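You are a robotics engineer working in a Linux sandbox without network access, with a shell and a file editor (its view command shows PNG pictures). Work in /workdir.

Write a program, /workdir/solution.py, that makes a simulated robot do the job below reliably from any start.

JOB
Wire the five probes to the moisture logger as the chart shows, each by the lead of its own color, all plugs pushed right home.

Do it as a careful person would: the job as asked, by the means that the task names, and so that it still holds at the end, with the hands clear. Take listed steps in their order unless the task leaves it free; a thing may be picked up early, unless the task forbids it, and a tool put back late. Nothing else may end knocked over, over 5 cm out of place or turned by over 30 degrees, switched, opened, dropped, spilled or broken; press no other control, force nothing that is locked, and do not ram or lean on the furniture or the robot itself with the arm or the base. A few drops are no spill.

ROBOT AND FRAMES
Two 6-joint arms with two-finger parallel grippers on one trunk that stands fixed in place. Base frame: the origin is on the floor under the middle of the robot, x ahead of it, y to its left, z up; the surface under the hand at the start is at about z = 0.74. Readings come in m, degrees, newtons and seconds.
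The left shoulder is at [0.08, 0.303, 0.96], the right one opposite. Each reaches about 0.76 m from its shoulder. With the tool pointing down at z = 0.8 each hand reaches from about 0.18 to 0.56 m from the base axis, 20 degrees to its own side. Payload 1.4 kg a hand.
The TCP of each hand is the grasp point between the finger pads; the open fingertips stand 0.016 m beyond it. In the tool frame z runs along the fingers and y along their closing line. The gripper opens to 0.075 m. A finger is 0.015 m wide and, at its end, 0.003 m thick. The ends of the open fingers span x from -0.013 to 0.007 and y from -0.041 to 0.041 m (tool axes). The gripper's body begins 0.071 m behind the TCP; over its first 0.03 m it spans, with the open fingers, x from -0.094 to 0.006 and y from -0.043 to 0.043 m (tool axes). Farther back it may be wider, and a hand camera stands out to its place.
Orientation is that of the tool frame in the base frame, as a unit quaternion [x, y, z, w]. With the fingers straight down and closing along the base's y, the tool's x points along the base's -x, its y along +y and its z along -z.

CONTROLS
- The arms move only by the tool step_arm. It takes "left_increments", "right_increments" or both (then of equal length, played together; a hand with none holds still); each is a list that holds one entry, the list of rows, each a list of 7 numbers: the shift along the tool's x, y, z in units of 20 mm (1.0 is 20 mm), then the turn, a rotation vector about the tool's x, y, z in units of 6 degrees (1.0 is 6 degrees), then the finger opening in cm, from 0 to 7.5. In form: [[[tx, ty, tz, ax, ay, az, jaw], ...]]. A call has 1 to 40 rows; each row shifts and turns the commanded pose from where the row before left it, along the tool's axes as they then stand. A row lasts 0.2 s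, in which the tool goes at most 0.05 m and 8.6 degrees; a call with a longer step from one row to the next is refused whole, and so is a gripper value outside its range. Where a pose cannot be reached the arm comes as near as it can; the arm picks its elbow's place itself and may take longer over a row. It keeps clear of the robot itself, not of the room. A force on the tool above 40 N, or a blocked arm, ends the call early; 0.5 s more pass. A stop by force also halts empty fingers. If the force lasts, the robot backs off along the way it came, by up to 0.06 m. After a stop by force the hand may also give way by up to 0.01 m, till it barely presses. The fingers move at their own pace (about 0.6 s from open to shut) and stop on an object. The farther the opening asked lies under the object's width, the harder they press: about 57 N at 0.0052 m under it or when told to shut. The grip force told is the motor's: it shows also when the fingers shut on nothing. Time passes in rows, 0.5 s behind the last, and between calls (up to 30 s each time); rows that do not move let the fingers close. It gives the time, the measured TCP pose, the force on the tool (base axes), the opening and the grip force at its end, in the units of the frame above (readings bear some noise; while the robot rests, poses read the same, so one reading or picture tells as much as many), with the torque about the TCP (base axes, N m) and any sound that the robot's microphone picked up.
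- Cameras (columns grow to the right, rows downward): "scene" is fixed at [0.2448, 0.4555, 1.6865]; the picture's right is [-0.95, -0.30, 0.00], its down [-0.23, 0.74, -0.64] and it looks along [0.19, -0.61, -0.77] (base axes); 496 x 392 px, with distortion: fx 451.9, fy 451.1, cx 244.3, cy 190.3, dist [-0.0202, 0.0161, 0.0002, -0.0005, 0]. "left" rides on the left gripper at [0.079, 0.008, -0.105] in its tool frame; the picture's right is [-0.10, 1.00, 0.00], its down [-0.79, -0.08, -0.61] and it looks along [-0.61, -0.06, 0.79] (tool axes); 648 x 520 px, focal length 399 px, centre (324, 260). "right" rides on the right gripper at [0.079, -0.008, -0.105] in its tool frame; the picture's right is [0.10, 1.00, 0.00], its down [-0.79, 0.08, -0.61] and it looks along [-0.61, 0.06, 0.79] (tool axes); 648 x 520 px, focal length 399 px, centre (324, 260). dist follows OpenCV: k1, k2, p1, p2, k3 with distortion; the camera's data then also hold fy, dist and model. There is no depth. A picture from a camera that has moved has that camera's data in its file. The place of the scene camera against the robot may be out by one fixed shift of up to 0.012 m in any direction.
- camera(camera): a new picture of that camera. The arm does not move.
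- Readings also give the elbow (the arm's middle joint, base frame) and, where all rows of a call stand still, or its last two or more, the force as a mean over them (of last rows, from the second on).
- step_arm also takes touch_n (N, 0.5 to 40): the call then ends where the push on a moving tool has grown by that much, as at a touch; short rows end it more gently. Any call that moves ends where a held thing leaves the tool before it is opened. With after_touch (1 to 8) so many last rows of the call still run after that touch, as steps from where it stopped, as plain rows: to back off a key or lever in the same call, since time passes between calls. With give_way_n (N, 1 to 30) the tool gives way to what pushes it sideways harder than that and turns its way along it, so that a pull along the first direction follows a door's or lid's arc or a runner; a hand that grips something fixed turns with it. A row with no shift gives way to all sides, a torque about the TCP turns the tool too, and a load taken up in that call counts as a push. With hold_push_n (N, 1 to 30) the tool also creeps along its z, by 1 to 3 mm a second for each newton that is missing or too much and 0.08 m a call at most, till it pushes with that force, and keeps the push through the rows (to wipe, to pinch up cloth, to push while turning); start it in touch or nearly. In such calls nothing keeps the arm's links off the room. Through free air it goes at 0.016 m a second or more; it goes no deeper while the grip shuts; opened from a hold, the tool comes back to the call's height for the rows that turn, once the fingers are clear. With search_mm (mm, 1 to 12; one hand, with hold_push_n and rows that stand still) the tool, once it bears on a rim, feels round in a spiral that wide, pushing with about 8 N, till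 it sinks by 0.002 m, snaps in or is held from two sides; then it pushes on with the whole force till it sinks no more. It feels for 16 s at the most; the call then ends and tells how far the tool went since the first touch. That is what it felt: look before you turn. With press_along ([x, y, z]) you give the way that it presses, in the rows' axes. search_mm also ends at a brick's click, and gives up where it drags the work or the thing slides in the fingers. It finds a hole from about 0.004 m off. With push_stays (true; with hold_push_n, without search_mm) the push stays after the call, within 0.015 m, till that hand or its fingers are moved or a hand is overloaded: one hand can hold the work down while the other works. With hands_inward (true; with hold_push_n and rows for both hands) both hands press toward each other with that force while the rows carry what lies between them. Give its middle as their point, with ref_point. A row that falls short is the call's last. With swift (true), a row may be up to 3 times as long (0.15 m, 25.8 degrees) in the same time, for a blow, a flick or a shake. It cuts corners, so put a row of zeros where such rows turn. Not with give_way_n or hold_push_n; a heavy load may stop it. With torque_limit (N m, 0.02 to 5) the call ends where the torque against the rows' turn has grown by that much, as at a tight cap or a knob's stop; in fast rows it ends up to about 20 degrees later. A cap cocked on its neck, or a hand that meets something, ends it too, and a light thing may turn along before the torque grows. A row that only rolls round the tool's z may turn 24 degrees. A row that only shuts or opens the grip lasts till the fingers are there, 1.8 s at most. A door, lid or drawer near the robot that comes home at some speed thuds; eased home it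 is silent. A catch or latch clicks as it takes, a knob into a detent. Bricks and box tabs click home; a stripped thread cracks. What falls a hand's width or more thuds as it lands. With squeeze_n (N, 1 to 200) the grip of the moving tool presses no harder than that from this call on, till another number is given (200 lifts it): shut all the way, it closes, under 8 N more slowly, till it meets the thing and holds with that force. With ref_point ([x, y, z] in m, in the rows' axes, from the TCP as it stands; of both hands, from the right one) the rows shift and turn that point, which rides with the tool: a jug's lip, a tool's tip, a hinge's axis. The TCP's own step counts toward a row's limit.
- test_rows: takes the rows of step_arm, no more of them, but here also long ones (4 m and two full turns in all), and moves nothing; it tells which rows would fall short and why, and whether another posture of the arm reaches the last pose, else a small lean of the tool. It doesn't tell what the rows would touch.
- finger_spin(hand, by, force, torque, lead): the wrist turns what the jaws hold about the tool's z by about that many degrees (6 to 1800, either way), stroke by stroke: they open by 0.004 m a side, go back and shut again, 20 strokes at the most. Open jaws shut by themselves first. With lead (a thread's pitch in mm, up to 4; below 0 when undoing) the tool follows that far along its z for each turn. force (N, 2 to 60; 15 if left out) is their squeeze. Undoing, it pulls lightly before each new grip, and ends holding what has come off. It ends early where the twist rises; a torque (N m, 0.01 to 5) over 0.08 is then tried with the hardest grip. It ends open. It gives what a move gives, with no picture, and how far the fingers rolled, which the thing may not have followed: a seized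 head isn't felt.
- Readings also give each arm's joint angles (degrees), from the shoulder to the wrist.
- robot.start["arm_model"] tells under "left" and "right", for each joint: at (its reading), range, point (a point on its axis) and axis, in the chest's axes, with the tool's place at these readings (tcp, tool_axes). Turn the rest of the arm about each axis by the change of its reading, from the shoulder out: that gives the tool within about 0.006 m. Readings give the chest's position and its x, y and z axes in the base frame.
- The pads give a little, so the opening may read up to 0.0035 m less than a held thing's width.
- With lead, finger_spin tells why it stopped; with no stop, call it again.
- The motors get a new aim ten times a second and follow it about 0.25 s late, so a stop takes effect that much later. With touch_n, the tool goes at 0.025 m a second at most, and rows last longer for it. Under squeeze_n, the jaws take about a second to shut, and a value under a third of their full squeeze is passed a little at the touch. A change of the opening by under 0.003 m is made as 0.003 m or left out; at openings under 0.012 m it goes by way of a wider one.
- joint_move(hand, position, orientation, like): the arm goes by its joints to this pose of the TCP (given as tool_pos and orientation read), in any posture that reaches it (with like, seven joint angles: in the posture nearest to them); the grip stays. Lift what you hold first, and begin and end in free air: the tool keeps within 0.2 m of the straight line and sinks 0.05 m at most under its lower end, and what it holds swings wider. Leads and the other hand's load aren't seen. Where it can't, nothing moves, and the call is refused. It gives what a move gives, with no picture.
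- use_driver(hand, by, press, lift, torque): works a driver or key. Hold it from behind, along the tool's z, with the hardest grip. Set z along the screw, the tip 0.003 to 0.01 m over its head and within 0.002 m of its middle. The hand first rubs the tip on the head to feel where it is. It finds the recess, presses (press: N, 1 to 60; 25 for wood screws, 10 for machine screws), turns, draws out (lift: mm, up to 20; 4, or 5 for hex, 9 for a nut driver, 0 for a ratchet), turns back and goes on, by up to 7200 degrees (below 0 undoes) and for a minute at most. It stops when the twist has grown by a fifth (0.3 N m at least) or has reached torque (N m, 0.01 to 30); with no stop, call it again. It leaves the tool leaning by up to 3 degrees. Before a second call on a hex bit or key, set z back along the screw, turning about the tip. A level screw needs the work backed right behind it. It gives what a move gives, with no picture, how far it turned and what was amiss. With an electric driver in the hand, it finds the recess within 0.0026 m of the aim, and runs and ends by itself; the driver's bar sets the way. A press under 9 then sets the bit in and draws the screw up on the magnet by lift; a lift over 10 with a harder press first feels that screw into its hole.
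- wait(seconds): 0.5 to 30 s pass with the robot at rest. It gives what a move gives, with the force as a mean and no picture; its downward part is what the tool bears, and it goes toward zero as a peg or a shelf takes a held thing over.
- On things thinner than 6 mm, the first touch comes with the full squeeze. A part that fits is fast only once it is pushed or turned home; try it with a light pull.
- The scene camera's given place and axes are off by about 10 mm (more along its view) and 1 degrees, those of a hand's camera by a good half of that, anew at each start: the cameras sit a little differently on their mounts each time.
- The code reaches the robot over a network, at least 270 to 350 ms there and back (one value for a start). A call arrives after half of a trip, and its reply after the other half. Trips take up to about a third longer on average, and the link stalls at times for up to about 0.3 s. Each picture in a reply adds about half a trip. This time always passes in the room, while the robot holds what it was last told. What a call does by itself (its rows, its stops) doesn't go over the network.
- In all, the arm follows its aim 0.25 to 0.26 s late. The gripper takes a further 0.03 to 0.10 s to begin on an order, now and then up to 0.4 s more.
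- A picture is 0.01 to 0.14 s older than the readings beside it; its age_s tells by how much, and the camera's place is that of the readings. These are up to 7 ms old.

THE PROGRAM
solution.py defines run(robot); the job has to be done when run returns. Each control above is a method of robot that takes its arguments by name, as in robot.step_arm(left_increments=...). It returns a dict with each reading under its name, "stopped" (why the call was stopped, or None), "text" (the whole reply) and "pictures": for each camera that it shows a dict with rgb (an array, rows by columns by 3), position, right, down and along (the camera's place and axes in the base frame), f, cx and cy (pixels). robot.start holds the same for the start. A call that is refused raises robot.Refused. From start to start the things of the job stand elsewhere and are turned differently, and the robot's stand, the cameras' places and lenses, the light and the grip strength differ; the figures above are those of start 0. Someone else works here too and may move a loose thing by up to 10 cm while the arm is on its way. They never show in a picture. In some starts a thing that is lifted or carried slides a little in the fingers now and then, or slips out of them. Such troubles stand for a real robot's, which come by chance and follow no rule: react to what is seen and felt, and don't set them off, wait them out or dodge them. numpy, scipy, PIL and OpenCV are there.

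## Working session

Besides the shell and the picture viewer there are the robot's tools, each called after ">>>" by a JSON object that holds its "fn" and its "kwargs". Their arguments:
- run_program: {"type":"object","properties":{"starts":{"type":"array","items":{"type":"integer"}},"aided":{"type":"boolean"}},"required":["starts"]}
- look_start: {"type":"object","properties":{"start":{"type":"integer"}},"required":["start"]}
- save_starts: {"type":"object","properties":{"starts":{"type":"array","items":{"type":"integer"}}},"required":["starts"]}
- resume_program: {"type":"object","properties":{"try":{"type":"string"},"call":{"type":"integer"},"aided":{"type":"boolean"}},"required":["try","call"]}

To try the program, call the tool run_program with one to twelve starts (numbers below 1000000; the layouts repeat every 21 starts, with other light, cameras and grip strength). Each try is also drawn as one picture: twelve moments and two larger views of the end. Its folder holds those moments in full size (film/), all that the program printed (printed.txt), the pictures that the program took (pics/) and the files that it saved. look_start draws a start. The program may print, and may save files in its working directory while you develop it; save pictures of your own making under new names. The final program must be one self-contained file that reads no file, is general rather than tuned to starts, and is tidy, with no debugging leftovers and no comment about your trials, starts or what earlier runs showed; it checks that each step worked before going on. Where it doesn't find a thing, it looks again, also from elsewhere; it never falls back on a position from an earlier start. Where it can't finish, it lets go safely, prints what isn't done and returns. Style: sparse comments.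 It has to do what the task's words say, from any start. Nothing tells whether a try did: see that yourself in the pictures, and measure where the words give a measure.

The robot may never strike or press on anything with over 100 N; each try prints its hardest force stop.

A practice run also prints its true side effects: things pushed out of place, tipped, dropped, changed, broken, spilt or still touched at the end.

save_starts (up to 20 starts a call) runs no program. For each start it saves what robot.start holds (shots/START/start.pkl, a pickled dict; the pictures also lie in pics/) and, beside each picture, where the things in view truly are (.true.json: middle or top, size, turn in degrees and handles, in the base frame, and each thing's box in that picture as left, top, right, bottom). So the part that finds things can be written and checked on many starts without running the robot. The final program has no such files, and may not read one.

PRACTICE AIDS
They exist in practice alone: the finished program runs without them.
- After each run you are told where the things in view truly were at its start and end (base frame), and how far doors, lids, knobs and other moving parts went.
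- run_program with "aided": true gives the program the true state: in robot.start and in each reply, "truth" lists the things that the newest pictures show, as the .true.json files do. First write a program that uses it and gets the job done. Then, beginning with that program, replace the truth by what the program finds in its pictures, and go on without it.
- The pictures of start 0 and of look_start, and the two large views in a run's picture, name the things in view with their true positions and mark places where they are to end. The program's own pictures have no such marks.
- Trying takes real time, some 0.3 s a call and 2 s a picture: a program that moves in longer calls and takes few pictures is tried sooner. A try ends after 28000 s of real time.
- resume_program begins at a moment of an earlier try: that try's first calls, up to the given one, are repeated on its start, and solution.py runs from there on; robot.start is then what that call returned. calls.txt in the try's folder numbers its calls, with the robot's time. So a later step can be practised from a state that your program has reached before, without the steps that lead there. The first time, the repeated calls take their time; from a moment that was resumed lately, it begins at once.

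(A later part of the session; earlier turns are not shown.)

```bash
cd /workdir; cat src/arm.py src/see.py
```

```text
class Arm:
    """One arm. Its poses are true ones: the readings as corrected by the calibration."""

    def __init__(self, robot, side):
        self.robot, self.side = robot, side
        self.sign = 1 if side == "left" else -1
        self.kin = Kinematics(robot.start, side)
        self.base = flat(self.kin.point[0])
        self.errors, self.slack, self.snapped = np.zeros(15), np.zeros(6), False
        self.read(robot.start)
        self.aim = self.told
        self.jaw, self.mount, self.held, self.tether = 7.5, None, None, None

    def read(self, reply):
        side = self.side
        self.told = np.array(reply[side + "_tool_pos"]), Rot.from_quat(reply[side + "_orientation"]).as_matrix()
        self.q = self.kin.inverse(*self.told)
        self.flipped = np.radians(reply[side + "_joint angles"][3]) < self.kin.range[2, 0] - 0.35
        self.opening = reply[side + "_opening"]
        self.snapped = self.snapped or "snap" in reply["text"]

    def pose(self, q=None):
        p, R, _ = self.kin.forward((self.q + self.slack if q is None else q) + self.errors[:6])
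        return p + self.errors[12:], R

    def eye(self, p, R):
        return p + R @ (self.mount[0] + self.errors[6:9]), R @ turn(self.errors[9:12]) @ self.mount[1]

    def joints(self, p, R):
        return self.kin.inverse(p - self.errors[12:], R) - self.errors[:6]

    def margin(self, p, R):
        return self.kin.margin(self.joints(p, R))

    def upright(self, p, toward, lean=0.0):
        """Fingers down, the camera to one side, then leant so that the fingers point away from the base."""
        return turn(np.cross(unit(flat(p) - self.base), UP) * np.radians(lean)) @ frame(-UP, toward)

    def look(self):
        picture = self.robot.camera(camera=self.side)["pictures"][self.side]
        if self.mount is None:
            p, R = self.told
            self.mount = R.T @ (picture["position"] - p), R.T @ camera_axes(picture)
        view = View(picture, self)
        trace(view)
        return view

    def play(self, track, rest=2, **options):
        """Command a row of joint angles, as finely as the rows ask. False if the arm was stopped."""
        poses, last = [], self.kin.inverse(*self.aim)
        for q in track:
            probe = [self.kin.forward(last + (q - last) * u)[:2] for u in np.linspace(0, 1, 9)]
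            need = max(max(norm(b[0] - a[0]) / 0.036, np.degrees(norm(turn_of(a[1].T @ b[1]))) / 7)
                       for a, b in zip(probe, probe[1:]))
            count = max(int(np.ceil(8 * need)), 1)
            poses += [self.kin.forward(last + (q - last) * k / count)[:2] for k in range(1, count + 1)]
            last = q
        poses += (poses[-1:] or [self.aim]) * rest
        for k in range(0, len(poses), 40):
            rows = []
            for p, R in poses[k:k + 40]:
                shift, spin = self.aim[1].T @ (p - self.aim[0]), np.degrees(turn_of(self.aim[1].T @ R))
                rows.append([float(v) for v in (*shift / 0.02, *spin / 6, self.jaw)])
                self.aim = p, R
            reply = self.robot.step_arm(**{self.side + "_increments": [rows]}, **options)
            self.read(reply)
            trace(self, reply)
            lag = self.kin.inverse(*self.aim) - self.q
            self.slack = np.where(abs(lag) > np.radians(0.15), -BACKLASH * np.sign(lag), self.slack)
            if reply["stopped"] or "out of reach" in reply["text"] or self.flipped:
                self.settle()
                return False
        return True

    def settle(self):
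        """Make the commanded pose known again, with the elbow up, after a call that ended early."""
        q = np.clip(self.q, *self.kin.range.T)
        p, R = self.aim = self.kin.forward(q)[:2]
        try:
            self.read(self.robot.joint_move(hand=self.side, position=p.tolist(), like=np.insert(np.degrees(q), 2, 0).tolist(),
                                            orientation=Rot.from_matrix(R).as_quat().tolist()))
        except self.robot.Refused as refusal:
            log('! refused', refusal)
            self.aim = self.told

    def leading(self, track):
        """The aims that bring the joints, which lag by their friction, along a track."""
        aims, q, aim = [], self.q + self.slack, self.kin.inverse(*self.aim)
        for target in track:
            moves = np.abs(target - q) > np.radians(0.08)
            aim = np.where(moves, target + np.where(target > q, LAG_RISING + BACKLASH, LAG_FALLING - BACKLASH), aim)
            q = np.where(moves, target, q)
            aims.append(aim)
        return aims

    def line(self, start, end, step):
        (p0, R0), (p1, R1) = start, end
        spin = turn_of(R0.T @ R1)
        count = int(np.ceil(max(norm(p1 - p0) / step, np.degrees(norm(spin)) / 6, 1)))
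        return [(p0 + (p1 - p0) * k / count, R0 @ turn(spin * k / count)) for k in range(1, count + 1)]

    def follow(self, poses, rest=2):
        track = [self.joints(*pose) for pose in poses]
        return self.play(self.leading([q for q in track if self.kin.margin(q) > -3]), rest)

    def move(self, p, R=None, step=0.025, rest=2):
        now = self.pose()
        return self.follow(self.line(now, (p, now[1] if R is None else R), step), rest)

    def travel(self, p, R):
        """Go up, across above all that stands on the table, and down; higher where a held lead would hang slack."""
        def raised(p, R):
            rise = max(TRAVEL_Z - hand_at(p, R, self.opening)[:, 2].min(), 0)
            lifts = [rise]
            if self.tether is not None:
                taut = self.tether[2] + np.sqrt(max(0.3 ** 2 - norm(flat(p - self.tether)) ** 2, 0))
                lifts = np.linspace(max(min(taut, 1.06) - p[2], rise), rise, 4)
            inward = unit(self.base - flat(p))
            places = np.array([p + lift * UP + k * rise * inward for k in np.arange(0, 1.01, 0.1) for lift in lifts])
            return places[np.minimum(self.margin(places, R), 2).argmax()], R

        now = self.pose()
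        first, last = raised(*now), raised(p, R)
        track = np.linspace(self.joints(*first), self.joints(*last), 40)
        if self.kin.margin(track[-1]) < -3:
            return False
        count = np.degrees(np.abs(track[-1] - track[0]) * [1.5, 1.5, 1.5, 1, 1, 1]).max() / 6
        across = [raised(*self.pose(q)) for q in np.linspace(track[0], track[-1], int(count) + 2)[1:]]
        return self.follow(self.line(now, first, 0.03) + across + self.line(last, (p, R), 0.025))

    def inch(self, step, rows=1):
        """Turn joints by small angles against their friction; the others get an aim that leaves them where they are."""
        lag = np.where(step > 0, LAG_RISING, LAG_FALLING)
        lead = (self.kin.inverse(*self.aim) - self.q) / lag
        lead = lag * np.where(lead > 0.4, np.minimum(lead, 2), 0.9)
        aim = np.where(abs(step) > 0.001, step + lead + BACKLASH * np.sign(step) + self.slack, (LAG_RISING + LAG_FALLING) / 2)
        return self.play([self.q + aim - step * rest for rest in np.linspace(0, 1, rows)[::-1]])

    def tip(self, pose=None):
        """The tip of the held plug, or else of the fingers."""
        p, R = pose or self.pose()
        return p + R @ (FINGERTIPS.mean(axis=0) if self.held is None else self.held[0])

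    def jacobian(self):
        p, R, points = self.kin.forward(self.q)
        axes = np.array([turn_of(self.kin.forward(self.q + 1e-3 * step)[1] @ R.T) for step in np.eye(6)]) / 1e-3
        return np.cross(axes, self.tip((p, R)) - points).T

    def rise(self, height):
        """Move the tip up or down by the shoulder alone, along an arc that friction cannot bend."""
        z = self.tip()[2]
        self.inch(np.eye(6)[1] * height / self.jacobian()[2, 1])
        return self.tip()[2] - z

    def touch_down(self, z, known):
        """Lower the held tip onto a surface at about that height, or at just that height if it is known."""
        self.rise(z - 0.003 - self.tip()[2])
        for _ in range(6):
            if (known and self.tip()[2] < z + 0.0006) or self.rise(-0.004) > -0.002:
                break

    def steer(self, target):
        """Move the held tip by the wrist alone onto the shoulder's arc through the target."""
        for _ in range(4):
            step, jacobian = np.zeros(6), self.jacobian()
            step[3:5] = np.linalg.solve(jacobian[:, [1, 3, 4]], target - self.tip())[1:]
            log('  steer', np.degrees(step[3:5] * 10))
            if norm(jacobian @ step) < 0.0004:
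                break
            self.inch(np.clip(step, -0.04, 0.04), 4)

    def press(self, force, rows=1, q=None):
        """Aim the joints so far beyond where they stand that the held tip bears with this force."""
        spring = force @ self.jacobian() / STIFFNESS
        q = self.q if q is None else q
        aim = q + spring + np.clip(2 * spring + 10 * (q - self.q), LAG_FALLING, LAG_RISING)
        return self.play(np.linspace(self.kin.inverse(*self.aim), aim, rows + 1)[1:], 1)

    def grip(self, jaw, rest=1, **options):
        self.jaw = jaw
        return self.play([], rest, **options)

    def holds(self, radius):
        return abs(self.opening - 2 * radius + 0.001) < 0.0022


def find_fingertips(views):
    """The pixels of the open fingertips: what is never table in any of the pictures is finger."""
    warm = np.min([cv2.GaussianBlur(view.warm, (0, 0), 0.8) for view in views], axis=0)
    tips = []
    for left, root in ((150, 130), (370, 470)):
        part = warm[150:300, left:left + 130]
        mask = np.uint8(part > (np.median(part[:15]) + np.median(warm[310:340, root:root + 30])) / 2)
        count, labels, stats, _ = cv2.connectedComponentsWithStats(
            cv2.morphologyEx(mask, cv2.MORPH_OPEN, np.ones((3, 3))))
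        if count < 2:
            return None
        v, u = np.nonzero(labels == 1 + stats[1:, 4].argmax())
        tips.append([left + u[v < v.min() + 5].mean(), 150 + v.min()])
    tips = np.array(tips)
    return tips if tips[:, 1].min() > 152 and 180 < norm(tips[0] - tips[1]) < 285 else None


def find_rings(view):
    """The pixels of the middles of the free ports: grey discs on black."""
    points, uv = view.from_above(PORT_Z)
    grey = view.tone.mean(axis=2)
    plan = sample(grey, uv)
    score = cv2.erode(plan * view.shows(points), hoop(6)) - cv2.dilate(plan, hoop(13))
    found = []
    for centre in points[peaks(cv2.GaussianBlur(score, (0, 0), 1), 0.2, 15)]:
        def outline(x):
            stretch = np.array([[1 + x[2], x[4], 0], [x[4], 1 + x[3], 0], [0, 0, 1]])
            return [centre + flat(x[:3]) + circle(PORT_RADIUS * k) @ stretch for k in (1, 1.01)]

        x, good = fit_outline(view, grey, outline, np.zeros(5), np.array([0.005, 0.005, 0.2, 0.2, 0.1]), (4, 2))
        if good.mean() > 0.75:
            found.append(view.project(centre + flat(x[:3])))
    return np.reshape(found, (-1, 2))


def find_sockets(view):
    """The colour and the pixel of each free socket: an evenly coloured disc with a dark hole."""
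    points, uv = view.from_above(SOCKET_Z)
    plan = sample(view.bright, uv)
    low, high = cv2.erode(plan, hoop(6, 10)), cv2.dilate(plan, hoop(6, 10))
    depth = np.maximum(low - cv2.GaussianBlur(plan, (0, 0), 0.8), 0) * (high - low < 0.3) * view.shows(points)
    found = []
    for i, j in zip(*peaks(depth, 0.12, 15)):
        rim = view.project(points[i, j] + circle(0.008, 12))
        colours = [c for c in COLOURS if np.mean(sample(view.shade(c), rim) > 0) > 0.8]
        near = np.s_[max(i - 3, 0):i + 4, max(j - 3, 0):j + 4]
        if colours:
            found.append((colours[0], np.average(uv[near].reshape(-1, 2), axis=0, weights=depth[near].ravel())))
    return found


def row_of_ports(points):
    """Which of the points are five in a row at the ports' pitch, from the robot's left to its right."""
    for first, last in itertools.permutations(points, 2):
        if first[1] > last[1] and abs(norm(last - first) / (4 * PORT_PITCH) - 1) < 0.15:
            gaps = lengths(np.linspace(first, last, 5)[:, None] - points)
            if gaps.min(axis=1).max() < 0.006:
                return gaps.argmin(axis=1)
    return None


def marks_on(view, centre, axis, along, across=(0,)):
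    """Pixels of a grid, given in mm along and across rods, as these face the camera."""
    side = np.cross(axis, centre - view.origin)
    side /= lengths(side)[..., None]
    grid = np.array(list(itertools.product(along, across))) / 1000
    return view.project(centre[..., None, :] + grid[:, :1] * axis[..., None, :] + grid[:, 1:] * side[..., None, :])


def plug_likeness(view, colour, centre, axis):
    """How well the body of a plug at each of these poses fills a patch of its colour: up to 2."""
    tint = view.tint(colour)
    core = marks_on(view, centre, axis, (-10, -5, 0, 5, 10))
    full = np.maximum(sample(tint, core).mean(axis=-1, keepdims=True), 0.6)

    def share(along, across):
        return np.clip(3 * sample(tint, marks_on(view, centre, axis, along, across)) / full - 1, 0, 1).mean(axis=-1)

    body = share((-12, -6, 0, 6, 12), (-4.5, 0, 4.5)) * np.minimum(
        1.6 * np.mean(sample(view.shade(colour), core) > 0, axis=-1), 1)
    return body + 0.5 * (1 - share((-10, 0, 10), (-9, 9))) + 0.5 * (1 - share((-19, 19), (-5, 5)))


def cylinder_outline(view, centre, axis, radius, half, ends=(-1, 1)):
    sight = centre - view.origin
    across = unit(np.cross(axis, sight))
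    bulge = np.cross(axis, across) * np.sign(sight @ axis)
    edge = [(centre + s * half * axis + k * radius * across, k * across)
            for s in np.linspace(-0.85, 0.85, 8) for k in (-1, 1)]
    edge += [(centre + k * half * axis + radius * (np.cos(a) * across + k * np.sin(a) * bulge), k * axis)
             for a in np.radians(np.linspace(40, 140, 8)) for k in ends]
    points, outward = np.array(edge).transpose(1, 0, 2)
    return points, points + 1e-4 * outward


def find_plugs(view, colour, bench, z=TABLE + PLUG_RADIUS):
    """The middle, the heading of the pin and the score of each plug that lies level at that height."""
    tint = view.tint(colour)
    width = cv2.distanceTransform(np.uint8((view.shade(colour) > -0.05) & (tint > 0.45)), cv2.DIST_L2, 5)
    v, u = peaks(width * view.free, 2, 3)
    points = view.on_plane(np.column_stack([u, v]), z)
    depth = (points - view.origin) @ view.axes[:, 2]
    radius = width[v, u] * depth / view.focal
    points = points[(radius > 0.0036) & (radius < 0.016) & (depth < 0.5) & bench.in_sight(view, points)][:1500]
    axes = circle(1.0, 36)
    centres = points[:, None, None] + np.array([-0.005, 0, 0.005])[:, None, None] * axes
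    centres, axes = centres.reshape(-1, 3), np.broadcast_to(axes, centres.shape).reshape(-1, 3)
    score = plug_likeness(view, colour, centres, axes)
    centres, axes, score = centres[score > 1.5], axes[score > 1.5], score[score > 1.5]
    relief, body, pin = (sample(view.bright, marks_on(view, centres, axes, along))
                         for along in ((-22, -20, -18), (-5, 0, 5), (20, 22, 24)))
    score += 0.5 * np.clip((np.minimum(body.mean(axis=1), pin.mean(axis=1)) - relief.min(axis=1)) / 0.8, 0, 1)
    if colour == "white":
        score -= np.maximum(0.4 - sample(view.table, marks_on(view, centres, axes, (-15, 0, 15), (-13, 13))).mean(axis=1), 0)
    found = []
    while len(score) and score.max() > 2.2 and len(found) < 4:
        centre, axis = centres[score.argmax()], axes[score.argmax()]

        def plug(x):
            return centre + flat(x[:3]) + x[3] * (view.origin - centre) / (view.origin - centre)[2], turn(UP * x[2]) @ axis

        x, good = fit_outline(view, np.clip(tint, 0.1, 0.9),
                              lambda x: cylinder_outline(view, *plug(x), PLUG_RADIUS, PLUG_HALF),
                              np.zeros(4), np.array([0.003, 0.003, 0.15, 0.006]), (5, 3, 2))
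        if good.mean() > 0.36 and view.shows(centre + np.outer([-0.022, 0, 0.022], axis)).all():
            found.append((centre + flat(x[:3]), plug(x)[1], score.max(), good.mean()))
        offset = centres - centre
        score[(abs(offset @ axis) < 0.028) & (abs(offset @ np.cross(UP, axis)) < 0.01)] = 0
    return found


def merge_plugs(views, colour, bench):
    """The plugs that these pictures agree on, the surest first."""
    seen = [(centre, axis, (score - 2.1) * (0.3 + edges) * (unit(view.origin - centre)[2] / norm(view.origin - centre)) ** 2)
            for view in views for centre, axis, score, edges in find_plugs(view, colour, bench)]
    centres, axes, weights = (np.array(part) for part in zip(*seen)) if seen else np.zeros((3, 0))
    plugs = []
    while weights.any() and len(plugs) < 2:
        close = lengths(centres[:, None] - centres) < 0.012
        group = close[(close @ weights).argmax()]
        best = (weights * group).argmax()
        plugs.append((centres[best], axes[best] * np.sign((weights * group) @ axes @ axes[best])))
        weights[group] = 0
    return plugs


def cord_mask(view, colour):
    """The pixels of thin lines of that colour."""
    shade = view.shade(colour)
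    image, least = (view.bright, 0.3) if colour == "white" else (shade, 0.1)
    thin = cv2.morphologyEx(image, cv2.MORPH_TOPHAT, cv2.getStructuringElement(cv2.MORPH_ELLIPSE, (15, 15))) > least
    return cv2.morphologyEx(np.uint8(thin & (shade > 0.02) & view.free), cv2.MORPH_OPEN, np.ones((2, 2)))


def find_cord(views, colour, bench, top=0.93, least=1.0):
    """Points of a cord in space: on each ray through it, the place that the other pictures agree on."""
    masks = [cord_mask(view, colour) for view in views]
    gaps = [cv2.distanceTransform(1 - mask, cv2.DIST_L2, 5) for mask in masks]
    cloud = [np.zeros((0, 3))]
    for view, mask in zip(views, masks):
        uv = np.argwhere(mask)[np.argsort(-cv2.GaussianBlur(np.float32(mask), (0, 0), 2)[mask > 0]), ::-1]
        uv = uv[np.unique(uv // 5, axis=0, return_index=True)[1]]
        points = view.on_plane(uv[:, None], np.arange(TABLE - 0.004, top, 0.003)[:, None])
        others = [(second, gap) for second, gap in zip(views, gaps) if second is not view]
        fits = [second.shows(points) * np.maximum(
            1 - sample(gap, second.project(points)) * lengths(points - second.origin) / second.focal / 0.004, -1)
            for second, gap in others]
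        score = sum((np.maximum(fit, 0) for fit in fits), 0 * points[..., 0])
        likely = score > 0.8 * least
        for (second, _), fit in zip(others, fits):
            score[likely] += np.minimum(fit[likely], 0) * bench.in_sight(second, points[likely])
        score[likely] *= bench.in_sight(view, points[likely])
        score[:, 1:-1] = (score[:, :-2] + 2 * score[:, 1:-1] + score[:, 2:]) / 4
        best = points[np.arange(len(uv)), score.argmax(axis=1)]
        cloud.append(best[(score.max(axis=1) > least) & (lengths(best - view.origin) < 0.6)])
    return np.vstack(cloud)


def trace_cord(cloud, anchor):
    """The points of a cloud that make up one cord, its direction at each, and the way along it to each.

    The way counts from the anchor, or without one from an end.
    """
    nodes, axes, tree = [], [], KDTree(cloud)
    for point in cloud[np.unique(np.rint(cloud / 0.006), axis=0, return_index=True)[1]]:
        near = cloud[tree.query_ball_point(point, 0.014)]
        spread, directions = np.linalg.eigh(np.cov(near.T)) if len(near) > 9 else (np.zeros(3), None)
        if spread[2] > max(3 * spread[1], 0.005 ** 2):
            axes.append(directions[:, 2])
            nodes.append(near.mean(axis=0) + axes[-1] * (axes[-1] @ (point - near.mean(axis=0))))
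    if len(nodes) < 5:
        return np.zeros((0, 3)), np.zeros((0, 3)), np.zeros(0)
    count, nodes = len(nodes), np.array(nodes + [anchor] * (anchor is not None))
    gaps = lengths(nodes[:, None] - nodes)
    links = np.where(gaps < 0.014, gaps, minimum_spanning_tree(gaps * (gaps < (0.05 if anchor is None else 0.1))).toarray())
    ways = dijkstra(links, directed=False)
    ways[ways > CORD_LENGTH + 0.04] = -1
    way = ways[ways.max(axis=1).argmax() if anchor is None else -1, :count]
    return nodes[:count][way >= 0], np.array(axes)[way >= 0], way[way >= 0]


def cord_shift(view, colour, points, across):
    """How far these points of a cord must move across to lie on it in the picture, or None if it is not there."""
    shifts = np.arange(-0.018, 0.0181, 0.0005)
    uv = view.project(points + np.multiply.outer(shifts, across)[:, None])
    score = sample(cv2.GaussianBlur(np.float32(cord_mask(view, colour)), (0, 0), 2), uv).mean(axis=1) - 12 * abs(shifts)
    return shifts[score.argmax()] if score.max() > 0.25 else None


def read_chart(view):
    """The index of each colour's port. The rows run from port 1 down to port 5, each led by a disc of its colour."""
    coloured, discs = [colour for colour in COLOURS if colour != "white"], []
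    for colour in coloured:
        width = cv2.distanceTransform(np.uint8((view.shade(colour) > 0) & view.free), cv2.DIST_L2, 5)
        v, u = peaks(cv2.GaussianBlur(width, (0, 0), 1.5), 5, 15)
        discs.append(sorted(zip(u, v, width[v, u]), key=lambda disc: -disc[2])[:5])
    best = -np.inf, None
    for choice in map(np.array, itertools.product(*discs)):
        rays, radius = view.rays(choice[:, :2]), choice[:, 2].mean()
        order = np.argsort(-rays[:, 2] / lengths(rays))
        for gap in range(5) if choice[:, 2].min() > 0.75 * radius else ():
            rows = np.delete(np.arange(5), gap)
            step, first = np.polyfit(rows, choice[order, :2], 1)
            if lengths(first + np.outer(rows, step) - choice[order, :2]).max() < 0.3 * radius < norm(step) / 7 < radius / 2:
                white = sample(view.tone.min(axis=2), first + gap * step + circle(0.5 * radius, 12)[:, :2]).min()
                if white > best[0]:
                    best = white, {"white": gap, **{coloured[k]: int(row) for k, row in zip(order, rows)}}
    return best[1]


def held_likeness(view, colour, centre, axis):
    """How well the edges of the body, the strain relief and the pin lie on edges of the picture."""
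    across = np.cross(axis, centre - view.origin)
    across /= lengths(across)[:, None]
    near = np.cross(axis, across)
    tail_first = np.sum(axis * (centre - view.origin), axis=1) > 0

    def drop(image, inner, outer, angles):
        marks = [(a, r * np.cos(t), r * np.sin(t)) for a, r in (inner, outer) for t in np.radians(angles)]
        values = sample(image, view.project(centre[:, None] + np.array(marks) / 1000 @ np.stack([axis, near, across], axis=1)))
        return values[:, :len(angles)] - values[:, len(angles):]

    def fit(edges):
        return sum(weight * np.tanh(drop(*edge) / scale).mean(axis=1) for *edge, scale, weight in edges)

    tint, light = np.clip(view.tint(colour), 0, 1), np.log(np.exp(view.bright) - 5)
    arc, wide = np.arange(-50, 51, 20), np.arange(-90, 91, 30)
    from_behind = [(tint, (13.5, 6.5), (14.9, 6.5), arc, 0.4, 3), (light, (-13.8, 4.5), (-14.8, 3.6), arc, 0.7, 2),
                   (light, (-24.2, 2.3), (-22.8, 2.6), wide, 0.7, 1.5)]
    from_ahead = [(tint, (13.5, 6.5), (14.9, 6.5), 180 + arc, 0.4, 3), (tint, (-13.5, 6.5), (-14.9, 6.5), arc, 0.4, 2),
                  (light, (-24.2, 2.3), (-22.8, 2.6), wide, 0.7, 1.5)]
    sides = [(tint, (a, 6), (a, 7), (-90, 90), 0.4, 0.7) for a in (-8, 0, 6, 12)]
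    sides += [(light, (a, r + 0.5), (a, r - 0.5), (-90, 90), 0.7, 0.5) for a, r in ((-19, 3.3), (-22.5, 2.8))]
    pin = np.hstack([drop(view.tone, *edge) for edge in (((28, 0), (29.4, 0), (0,)), ((27.2, 1), (28.3, 1.8), (-90, 90)),
                                                         ((25, 1.5), (25, 2.5), (-90, 90)))])
    return np.where(tail_first, fit(from_behind), fit(from_ahead) - 0.5) + fit(sides) + 1.5 * np.tanh(lengths(pin) / 0.4).mean(axis=1)


def find_held(view, colour, least=-10, most=120):
    """The tip, the axis (in the tool's axes) and the score of a plug held between these angles to the fingers, or None."""
    def plugs(x):
        axis = np.column_stack([np.sin(x[:, 0]), 0 * x[:, 0], np.cos(x[:, 0])])
        return PINCH + x[:, 1:2] * axis + x[:, 2:] * [0, 1, 0], axis

    def best(*ranges):
        x = np.array(list(itertools.product(*ranges)))
        centre, axis = plugs(x)
        score = held_likeness(view, colour, view.p + centre @ view.R.T, axis @ view.R.T)
        return x[score > score.max() - 0.02].mean(axis=0), score.max()

    angles, shifts = np.radians(np.arange(least, most + 1)), np.arange(-0.009, 0.013, 0.0003)
    x, _ = best(angles[::3], shifts[::2], [-0.0006, 0.0006])
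    x, _ = best(x[:1], x[1:2], np.linspace(-0.0015, 0.0015, 21))
    x, score = best(angles, shifts, x[2:])
    (centre,), (axis,) = plugs(x[None])
    log('  held', view.n, colour, 'alpha', np.degrees(x[0]).round(1), x[1:3] * 1000, 'score', np.round(score, 1), true_alpha(view, colour))
    return (centre + (PLUG_HALF + PIN_LENGTH) * axis, axis, score) if score > 6.7 else None


def angle_of(plug):
    return np.degrees(np.arctan2(plug[1][0], plug[1][2]))


def level_grid(centre, yaw, half, cell):
    a, b = np.meshgrid(*(np.arange(-round(h / cell), round(h / cell) + 1) * cell for h in half), indexing="ij")
    return centre + a[..., None] * heading(yaw) + b[..., None] * heading(yaw + 90)


def pattern(view, points, window=True):
    """The fine detail that a picture shows on a level grid, and how far each place of it counts."""
    plan = sample(view.tone, view.project(points))
    seen = cv2.GaussianBlur(np.float32(cv2.erode(np.uint8(view.shows(points)), np.ones((7, 7))) * window), (0, 0), 1.5)
    detail = cv2.GaussianBlur(plan, (0, 0), 1) - cv2.GaussianBlur(plan, (0, 0), 2.5)
    return detail * (seen / np.hypot(lengths(detail), 0.08))[..., None], seen


def match(wide, patch):
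    """How well a pattern fits in a wider one, and by how many cells it then lies off the middle."""
    def product(a, b):
        return cv2.matchTemplate(np.float32(a), np.float32(b), cv2.TM_CCORR)

    energy = np.sum(patch[0] ** 2, axis=2)
    shared = product(wide[1] ** 2, energy) + 0.1 * energy.sum()
    score = product(wide[0], patch[0]) / np.sqrt(shared * (abs(product(np.sum(wide[0] ** 2, axis=2), patch[1] ** 2)) + 0.1 * shared))
    i, j = np.add(np.unravel_index(score[1:-1, 1:-1].argmax(), np.subtract(score.shape, 2)), 1)
    fine = [np.clip((c - a) / max(4 * b - 2 * a - 2 * c, 1e-9), -1, 1) for a, b, c in (score[i - 1:i + 2, j], score[i, j - 1:j + 2])]
    return score[i, j], np.array([i, j]) + fine - np.array(score.shape) // 2


def find_hole(view, guess, reach):
    """The middle of the dark spot nearest to the guess, on the guess's level, or None."""
    points = level_grid(guess, 0, (reach + 0.004,) * 2, 0.0003)
    plan = cv2.GaussianBlur(sample(view.bright, view.project(points)), (0, 0), 1)
    seen = cv2.erode(np.uint8(view.shows(points)), hoop(9)) * (lengths(points - guess) < reach)
    depth = (cv2.erode(plan, hoop(9)) - cv2.dilate(plan, hoop(1, 3))) * seen
    if depth.max() < 0.25:
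        return None
    near = lengths(points - points[np.unravel_index(depth.argmax(), depth.shape)]) < 0.0028
    dark = np.maximum(np.median(plan[near]) / 2 + plan[near].min() / 2 + 0.1 - plan[near], 0)
    return np.average(points[near], axis=0, weights=dark)
```

```bash
cd /workdir; cat src/bench.py
```

```text
def outside(a, b):
    return np.hypot(np.maximum(a, 0), np.maximum(b, 0)) + np.minimum(np.maximum(a, b), 0)


class Bench:
    """Where the logger and the probes stand, and which plugs are in."""

    def __init__(self):
        self.logger = None
        self.sockets = {}
        self.block_yaw = 0.0
        self.wiring = {}
        self.seated = set()
        self.tried = []
        self.plugs = {colour: [] for colour in COLOURS}
        self.cords = {colour: np.zeros((0, 3)) for colour in COLOURS}
        self.places = {colour: [] for colour in COLOURS}
        self.ground = self.chart = self.lid_pattern = None

    def ports(self, logger=None):
        x, y, yaw = self.logger if logger is None else logger
        return np.array([x, y, PORT_Z]) + np.outer(np.arange(-2, 3) * PORT_PITCH, [np.cos(yaw), np.sin(yaw), 0])

    def set_ports(self, points):
        along = points[-1] - points[0]
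        self.logger = np.r_[points.mean(axis=0)[:2], np.arctan2(along[1], along[0])]

    def boxes(self):
        """The logger and the wood block: middle, long axis, half length, half width, top."""
        along = heading(np.degrees(self.logger[2]))
        boxes = [(flat(self.logger) - PORT_SETBACK * np.cross(UP, along), along, 0.12, 0.0425, PORT_Z)]
        if "green" in self.sockets:
            boxes.append((flat(self.sockets["green"]), heading(self.block_yaw), 0.07, 0.0475, PROBE_TOP))
        return boxes

    def lid(self, skew=0, margin=0):
        half = 0.126 + margin, 0.048 + margin
        return level_grid(at_height(self.logger, PORT_Z), np.degrees(self.logger[2]) + skew, half, 0.001)

    def posts(self):
        """All that is round: middle, radius, top."""
        posts = [(hole, 0.008, hole[2] + 0.042) for hole in (self.hole(*key) for key in self.seated)]
        for colour, socket in self.sockets.items():
            posts.append((socket, SOCKET_RADIUS, SOCKET_Z))
            if colour == "white":
                posts += [(socket, 0.029, PROBE_TOP), (socket, 0.052, TABLE + 0.008)]
            elif colour != "green":
                posts.append((socket, 0.05, PROBE_TOP))
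        return posts

    def hole(self, colour, end):
        return self.sockets[colour] if end == "probe" else self.ports()[self.wiring[colour]]

    def anchor(self, colour):
        """The top of the one plug of this lead that is in, or None."""
        return next((self.hole(*key) + 0.04 * UP for key in self.seated if key[0] == colour), None)

    def tug(self, colour, place):
        """The cost of the pull on the seated plug of a lead when the other is brought to that place."""
        span = 0 if self.anchor(colour) is None else norm(flat(place - self.anchor(colour)))
        return 200 * max(span - 0.3, 0) if span < 0.38 else np.inf

    def expect(self, colour, *places):
        """Forget how a lead lay, and note where to look for it."""
        self.plugs[colour], self.cords[colour] = [], np.zeros((0, 3))
        self.places[colour] = [at_height(place, TABLE) for place in places]

    def lead_room(self, colour, points):
        """The distance of points from the other leads."""
        others = [c for c in COLOURS if c != colour]
        plugs = [centre + np.outer([-0.02, 0, 0.02], axis) for c in others for centre, axis in self.plugs[c]]
        return np.minimum(distances(points, [self.cords[c] for c in others]), distances(points, plugs) - 0.01)

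    def clearance(self, points, chart=True):
        """The distance of points from the nearest thing on the table."""
        sides = [(lengths((points - middle)[..., :2]) - radius, top) for middle, radius, top in self.posts()]
        for middle, along, long, wide, top in self.boxes():
            a, b = abs((points - middle) @ along) - long, abs((points - middle) @ np.cross(UP, along)) - wide
            sides.append((outside(a, b), top))
        room = np.min([outside(side, points[..., 2] - top) for side, top in sides], axis=0)
        if chart and self.chart is not None:
            room = np.minimum(room, self.mapped(self.chart, points) + 0.3 * (points[..., 2] - TABLE))
        return room

    def litter_room(self, points, but):
        """The level distance of each set of points from the loose plugs, leaving out the plug at the given place."""
        room = np.ones(len(points))
        for centre, axis in itertools.chain(*self.plugs.values()):
            offset = points - centre
            gap = outside(abs(offset @ axis) - 0.018, abs(offset @ np.cross(UP, axis)) - PLUG_RADIUS).min(axis=1)
            room = np.where(lengths(but - centre) > 0.006, np.minimum(room, gap), room)
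        return room

    def walls(self):
        """Places on upright faces to lever a pin against, the way into the face, and how little they are liked."""
        for k, (middle, along, long, wide, top) in enumerate(self.boxes()):
            across = np.cross(UP, along)
            for normal, depth, side, half in ((along, long, across, wide), (across, wide, along, 0.05)):
                for sign, shift in itertools.product((-1, 1), np.linspace(0.0125 - half, half - 0.0125, 7)):
                    point = middle + sign * depth * normal + shift * side + (top - 0.017) * UP
                    yield point, -sign * normal, 4 * k + 20 * abs(shift)
        for colour, socket in self.sockets.items():
            for angle in range(0, 360, 15) if colour not in ("green", "white") else ():
                yield at_height(socket, PROBE_TOP - 0.017) + 0.05 * heading(angle), -heading(angle), 3

    def in_sight(self, view, points):
        """Whether nothing stands between the camera and these points."""
        rise = (view.origin - points) / (view.origin[2] - points[..., 2:])
        seen = np.min([self.clearance(points + rise * h, False) for h in (0.006, 0.02, 0.035, 0.045, 0.06)], axis=0) > 0
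        if self.chart is not None:
            seen &= (self.mapped(self.chart, points) > 0) & (self.mapped(self.ground, points) > -0.03)
        return seen

    @staticmethod
    def mapped(grid, points):
        return sample(grid, (points[..., 1::-1] - MAP_CORNER[::-1]) / MAP_CELL)

    def footing(self, points):
        """How much free table there is round these points."""
        return np.minimum(self.clearance(points), self.mapped(self.ground, points))

    def note(self, view):
        """Bring the places of the probes and the logger up to date with a picture."""
        for colour, uv in find_sockets(view):
            socket = view.on_plane(uv, SOCKET_Z)
            if (colour, "probe") not in self.seated and norm(socket - view.origin) < 0.4:
                if colour not in self.sockets or 0.01 < norm(socket - self.sockets[colour]) < 0.13:
                    log('  SOCKET MOVED', view.n, colour, socket * 1000)
                    self.sockets[colour] = socket
        self.track_logger(view)

    def shown(self, view, points):
        return view.shows(points) & self.in_sight(view, points) & (lengths(points - view.origin) < 0.42)

    def track_logger(self, view):
        """Find the lid's print in a picture and follow the logger if it has moved. False if it is not found."""
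        def fit(skew, reach):
            return (*match(pattern(view, self.lid(skew, reach)), self.lid_pattern), skew)

        if view.shows(self.lid()).mean() < 0.2 or norm(view.origin - self.ports()[2]) > 0.45:
            return False
        score, shift, skew = fit(0, 0.008)
        log('  lid', view.n, round(float(score), 2), shift, 'share', view.shows(self.lid()).mean().round(2))
        if score < 0.44:
            score, shift, skew = max((fit(skew, 0.11) for skew in range(-30, 31, 3)), key=lambda f: f[0] - abs(f[2]) / 300)
            log('  lid wide', round(float(score), 2), shift, skew)
        if score > 0.44 and (skew or norm(shift) > 6):
            yaw = self.logger[2] + np.radians(skew)
            self.logger = np.r_[self.logger[:2] + (turn(UP * yaw) @ np.r_[shift, 0])[:2] / 1000, yaw]
            log('  LOGGER MOVED', self.logger * 1000)
        return score > 0.44

    def map_table(self, views):
        """Distances to the table's rim and to the foot of the chart, and how the wood block is turned."""
        points = np.dstack(np.meshgrid(*(np.arange(n) * MAP_CELL + c for n, c in zip(MAP_SIZE, MAP_CORNER)),
                                       [TABLE], indexing="ij"))
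        bare = np.any([view.shows(points) & (sample(view.table, view.project(points)) > 0.5) for view in views], axis=0)
        disc = cv2.getStructuringElement(cv2.MORPH_ELLIPSE, (9, 9))
        room = self.clearance(points, False)
        top = cv2.morphologyEx(np.uint8(bare | (room < 0.015)), cv2.MORPH_OPEN, np.ones((3, 3)))
        top = cv2.morphologyEx(top, cv2.MORPH_CLOSE, disc)
        behind = points[..., 0] > self.logger[0] + 0.12
        top[behind & (room < 0.06)] = 1
        labels = cv2.connectedComponents(top)[1]
        top = labels == np.median(labels[room < 0])

        def distance(mask):
            inner, outer = (cv2.distanceTransform(np.uint8(m), cv2.DIST_L2, 5) for m in (mask, ~mask))
            return (inner - outer) * MAP_CELL

        self.ground = distance(top)
        self.chart = distance(top | (points[..., 0] < self.logger[0] + 0.22) | (abs(points[..., 1] - self.logger[1]) > 0.4))
        self.turn_block(views)

    def turn_block(self, views):
        if "green" not in self.sockets:
            return
        rim = np.array([(a * 0.066, b * 0.0435, 0) for a in np.linspace(-1, 1, 13) for b in np.linspace(-1, 1, 9)
                        if max(abs(a), abs(b)) == 1])
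        yaws = np.arange(0, 180, 1.5)
        points = at_height(self.sockets["green"], PROBE_TOP) + rim @ turns(UP, np.radians(yaws)).transpose(0, 2, 1)
        misses = sum(np.sum(view.shows(points) & (sample(view.shade("wood"), view.project(points)) < 0), axis=1)
                     for view in views if view.shows(self.sockets["green"]))
        if np.ndim(misses):
            self.block_yaw = yaws[sum(np.roll(misses, k) * (6 - abs(k)) for k in range(-5, 6)).argmin()]

    def guess_sockets(self, sights):
        middle = self.ports()[2]
        for colour in COLOURS:
            points = np.reshape([view.on_plane(uv, SOCKET_Z) for view, _, sockets, _ in sights
                                 for c, uv in sockets if c == colour], (-1, 3))
            points = points[(lengths(points - middle) < 0.5) & (abs(points[:, 0] - middle[0]) < 0.26)]
            if len(points):
                close = lengths(points[:, None] - points) < 0.04
                self.sockets[colour] = np.median(points[close[close.sum(axis=1).argmax()]], axis=0)

    def calibrate(self, arms, tips, sights, loose):
        """Fit the errors of the arms and cameras together with the places of the ports, sockets and plugs."""
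        things = [(c, "socket", socket) for c, socket in self.sockets.items()]
        things += [(c, "plug", centre) for c, plugs in self.plugs.items() for centre, _ in plugs]
        places = np.array([place for _, _, place in things]).reshape(-1, 3)
        marks = []
        for view, rings, sockets, plugs in sights:
            seen = []
            for kind, found, reach in (("socket", sockets, 0.05 if loose else 0.015), ("plug", plugs, 0.02)):
                for colour, uv in found:
                    gaps = [(norm(view.on_plane(uv, place[2]) - place), k) for k, (*name, place) in enumerate(things)
                            if name == [colour, kind]]
                    if gaps and min(gaps)[0] < reach:
                        seen.append((5 + min(gaps)[1], uv))
            points = view.on_plane(rings, PORT_Z)
            row = row_of_ports(points)
            if row is not None:
                seen += enumerate(rings[row])
            elif not loose:
                gaps = lengths(points[:, None] - self.ports())
                seen += [(gap.argmin(), uv) for gap, uv in zip(gaps, rings) if gap.min() < 0.012]
            if seen:
                marks.append((view, [k for k, _ in seen], np.array([uv for _, uv in seen])))
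        errors = np.r_[np.radians([1, 1, 1, 2, 1.5, 3]), [0.01] * 3, np.radians([0.7] * 3), 0.008, 0.004, 0.003]
        spread = np.r_[errors, errors, 0.1, 0.1, 0.3, [0.1] * 2 * len(places)]
        prior = np.r_[np.zeros(30), self.logger, places[:, :2].ravel()]

        @functools.lru_cache(4)
        def cameras(arm, _):
            return {view: arm.eye(*arm.pose(view.q)) for view, _, _ in marks if view.arm is arm}

        def misses(x):
            arms[0].errors, arms[1].errors, self.logger, places[:, :2] = x[:15], x[15:30], x[30:33], x[33:].reshape(-1, 2)
            points, out = np.vstack([self.ports(), places]), [(x - prior) / spread]
            for view, which, uv in marks:
                view.origin, view.axes = cameras(view.arm, view.arm.errors.tobytes())[view]
                out.append((view.project(points[which]) - uv).ravel())
            for view, uv in tips:
                view.origin, view.axes = view.arm.eye(np.zeros(3), np.eye(3))
                out.append((view.project(FINGERTIPS) - uv).ravel())
            return np.concatenate(out)

        fit = least_squares(misses, np.r_[arms[0].errors, arms[1].errors, prior[30:]], x_scale=spread,
                            loss="soft_l1" if loose else "cauchy", f_scale=2.0, max_nfev=25)
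        left = misses(fit.x)[len(prior):]
        self.sockets = dict(zip(self.sockets, places))
        for view, *_ in sights:
            view.place()
        log('calibrated', len(left), np.median(abs(left)).round(2), np.mean(abs(left) > 3).round(2), self.logger * 1000, {c: s[:2] * 1000 for c, s in self.sockets.items()})
        for arm in arms: log(arm.side, np.degrees(arm.errors[:6]), arm.errors[6:9] * 1000, np.degrees(arm.errors[9:12]), arm.errors[12:] * 1000)
```

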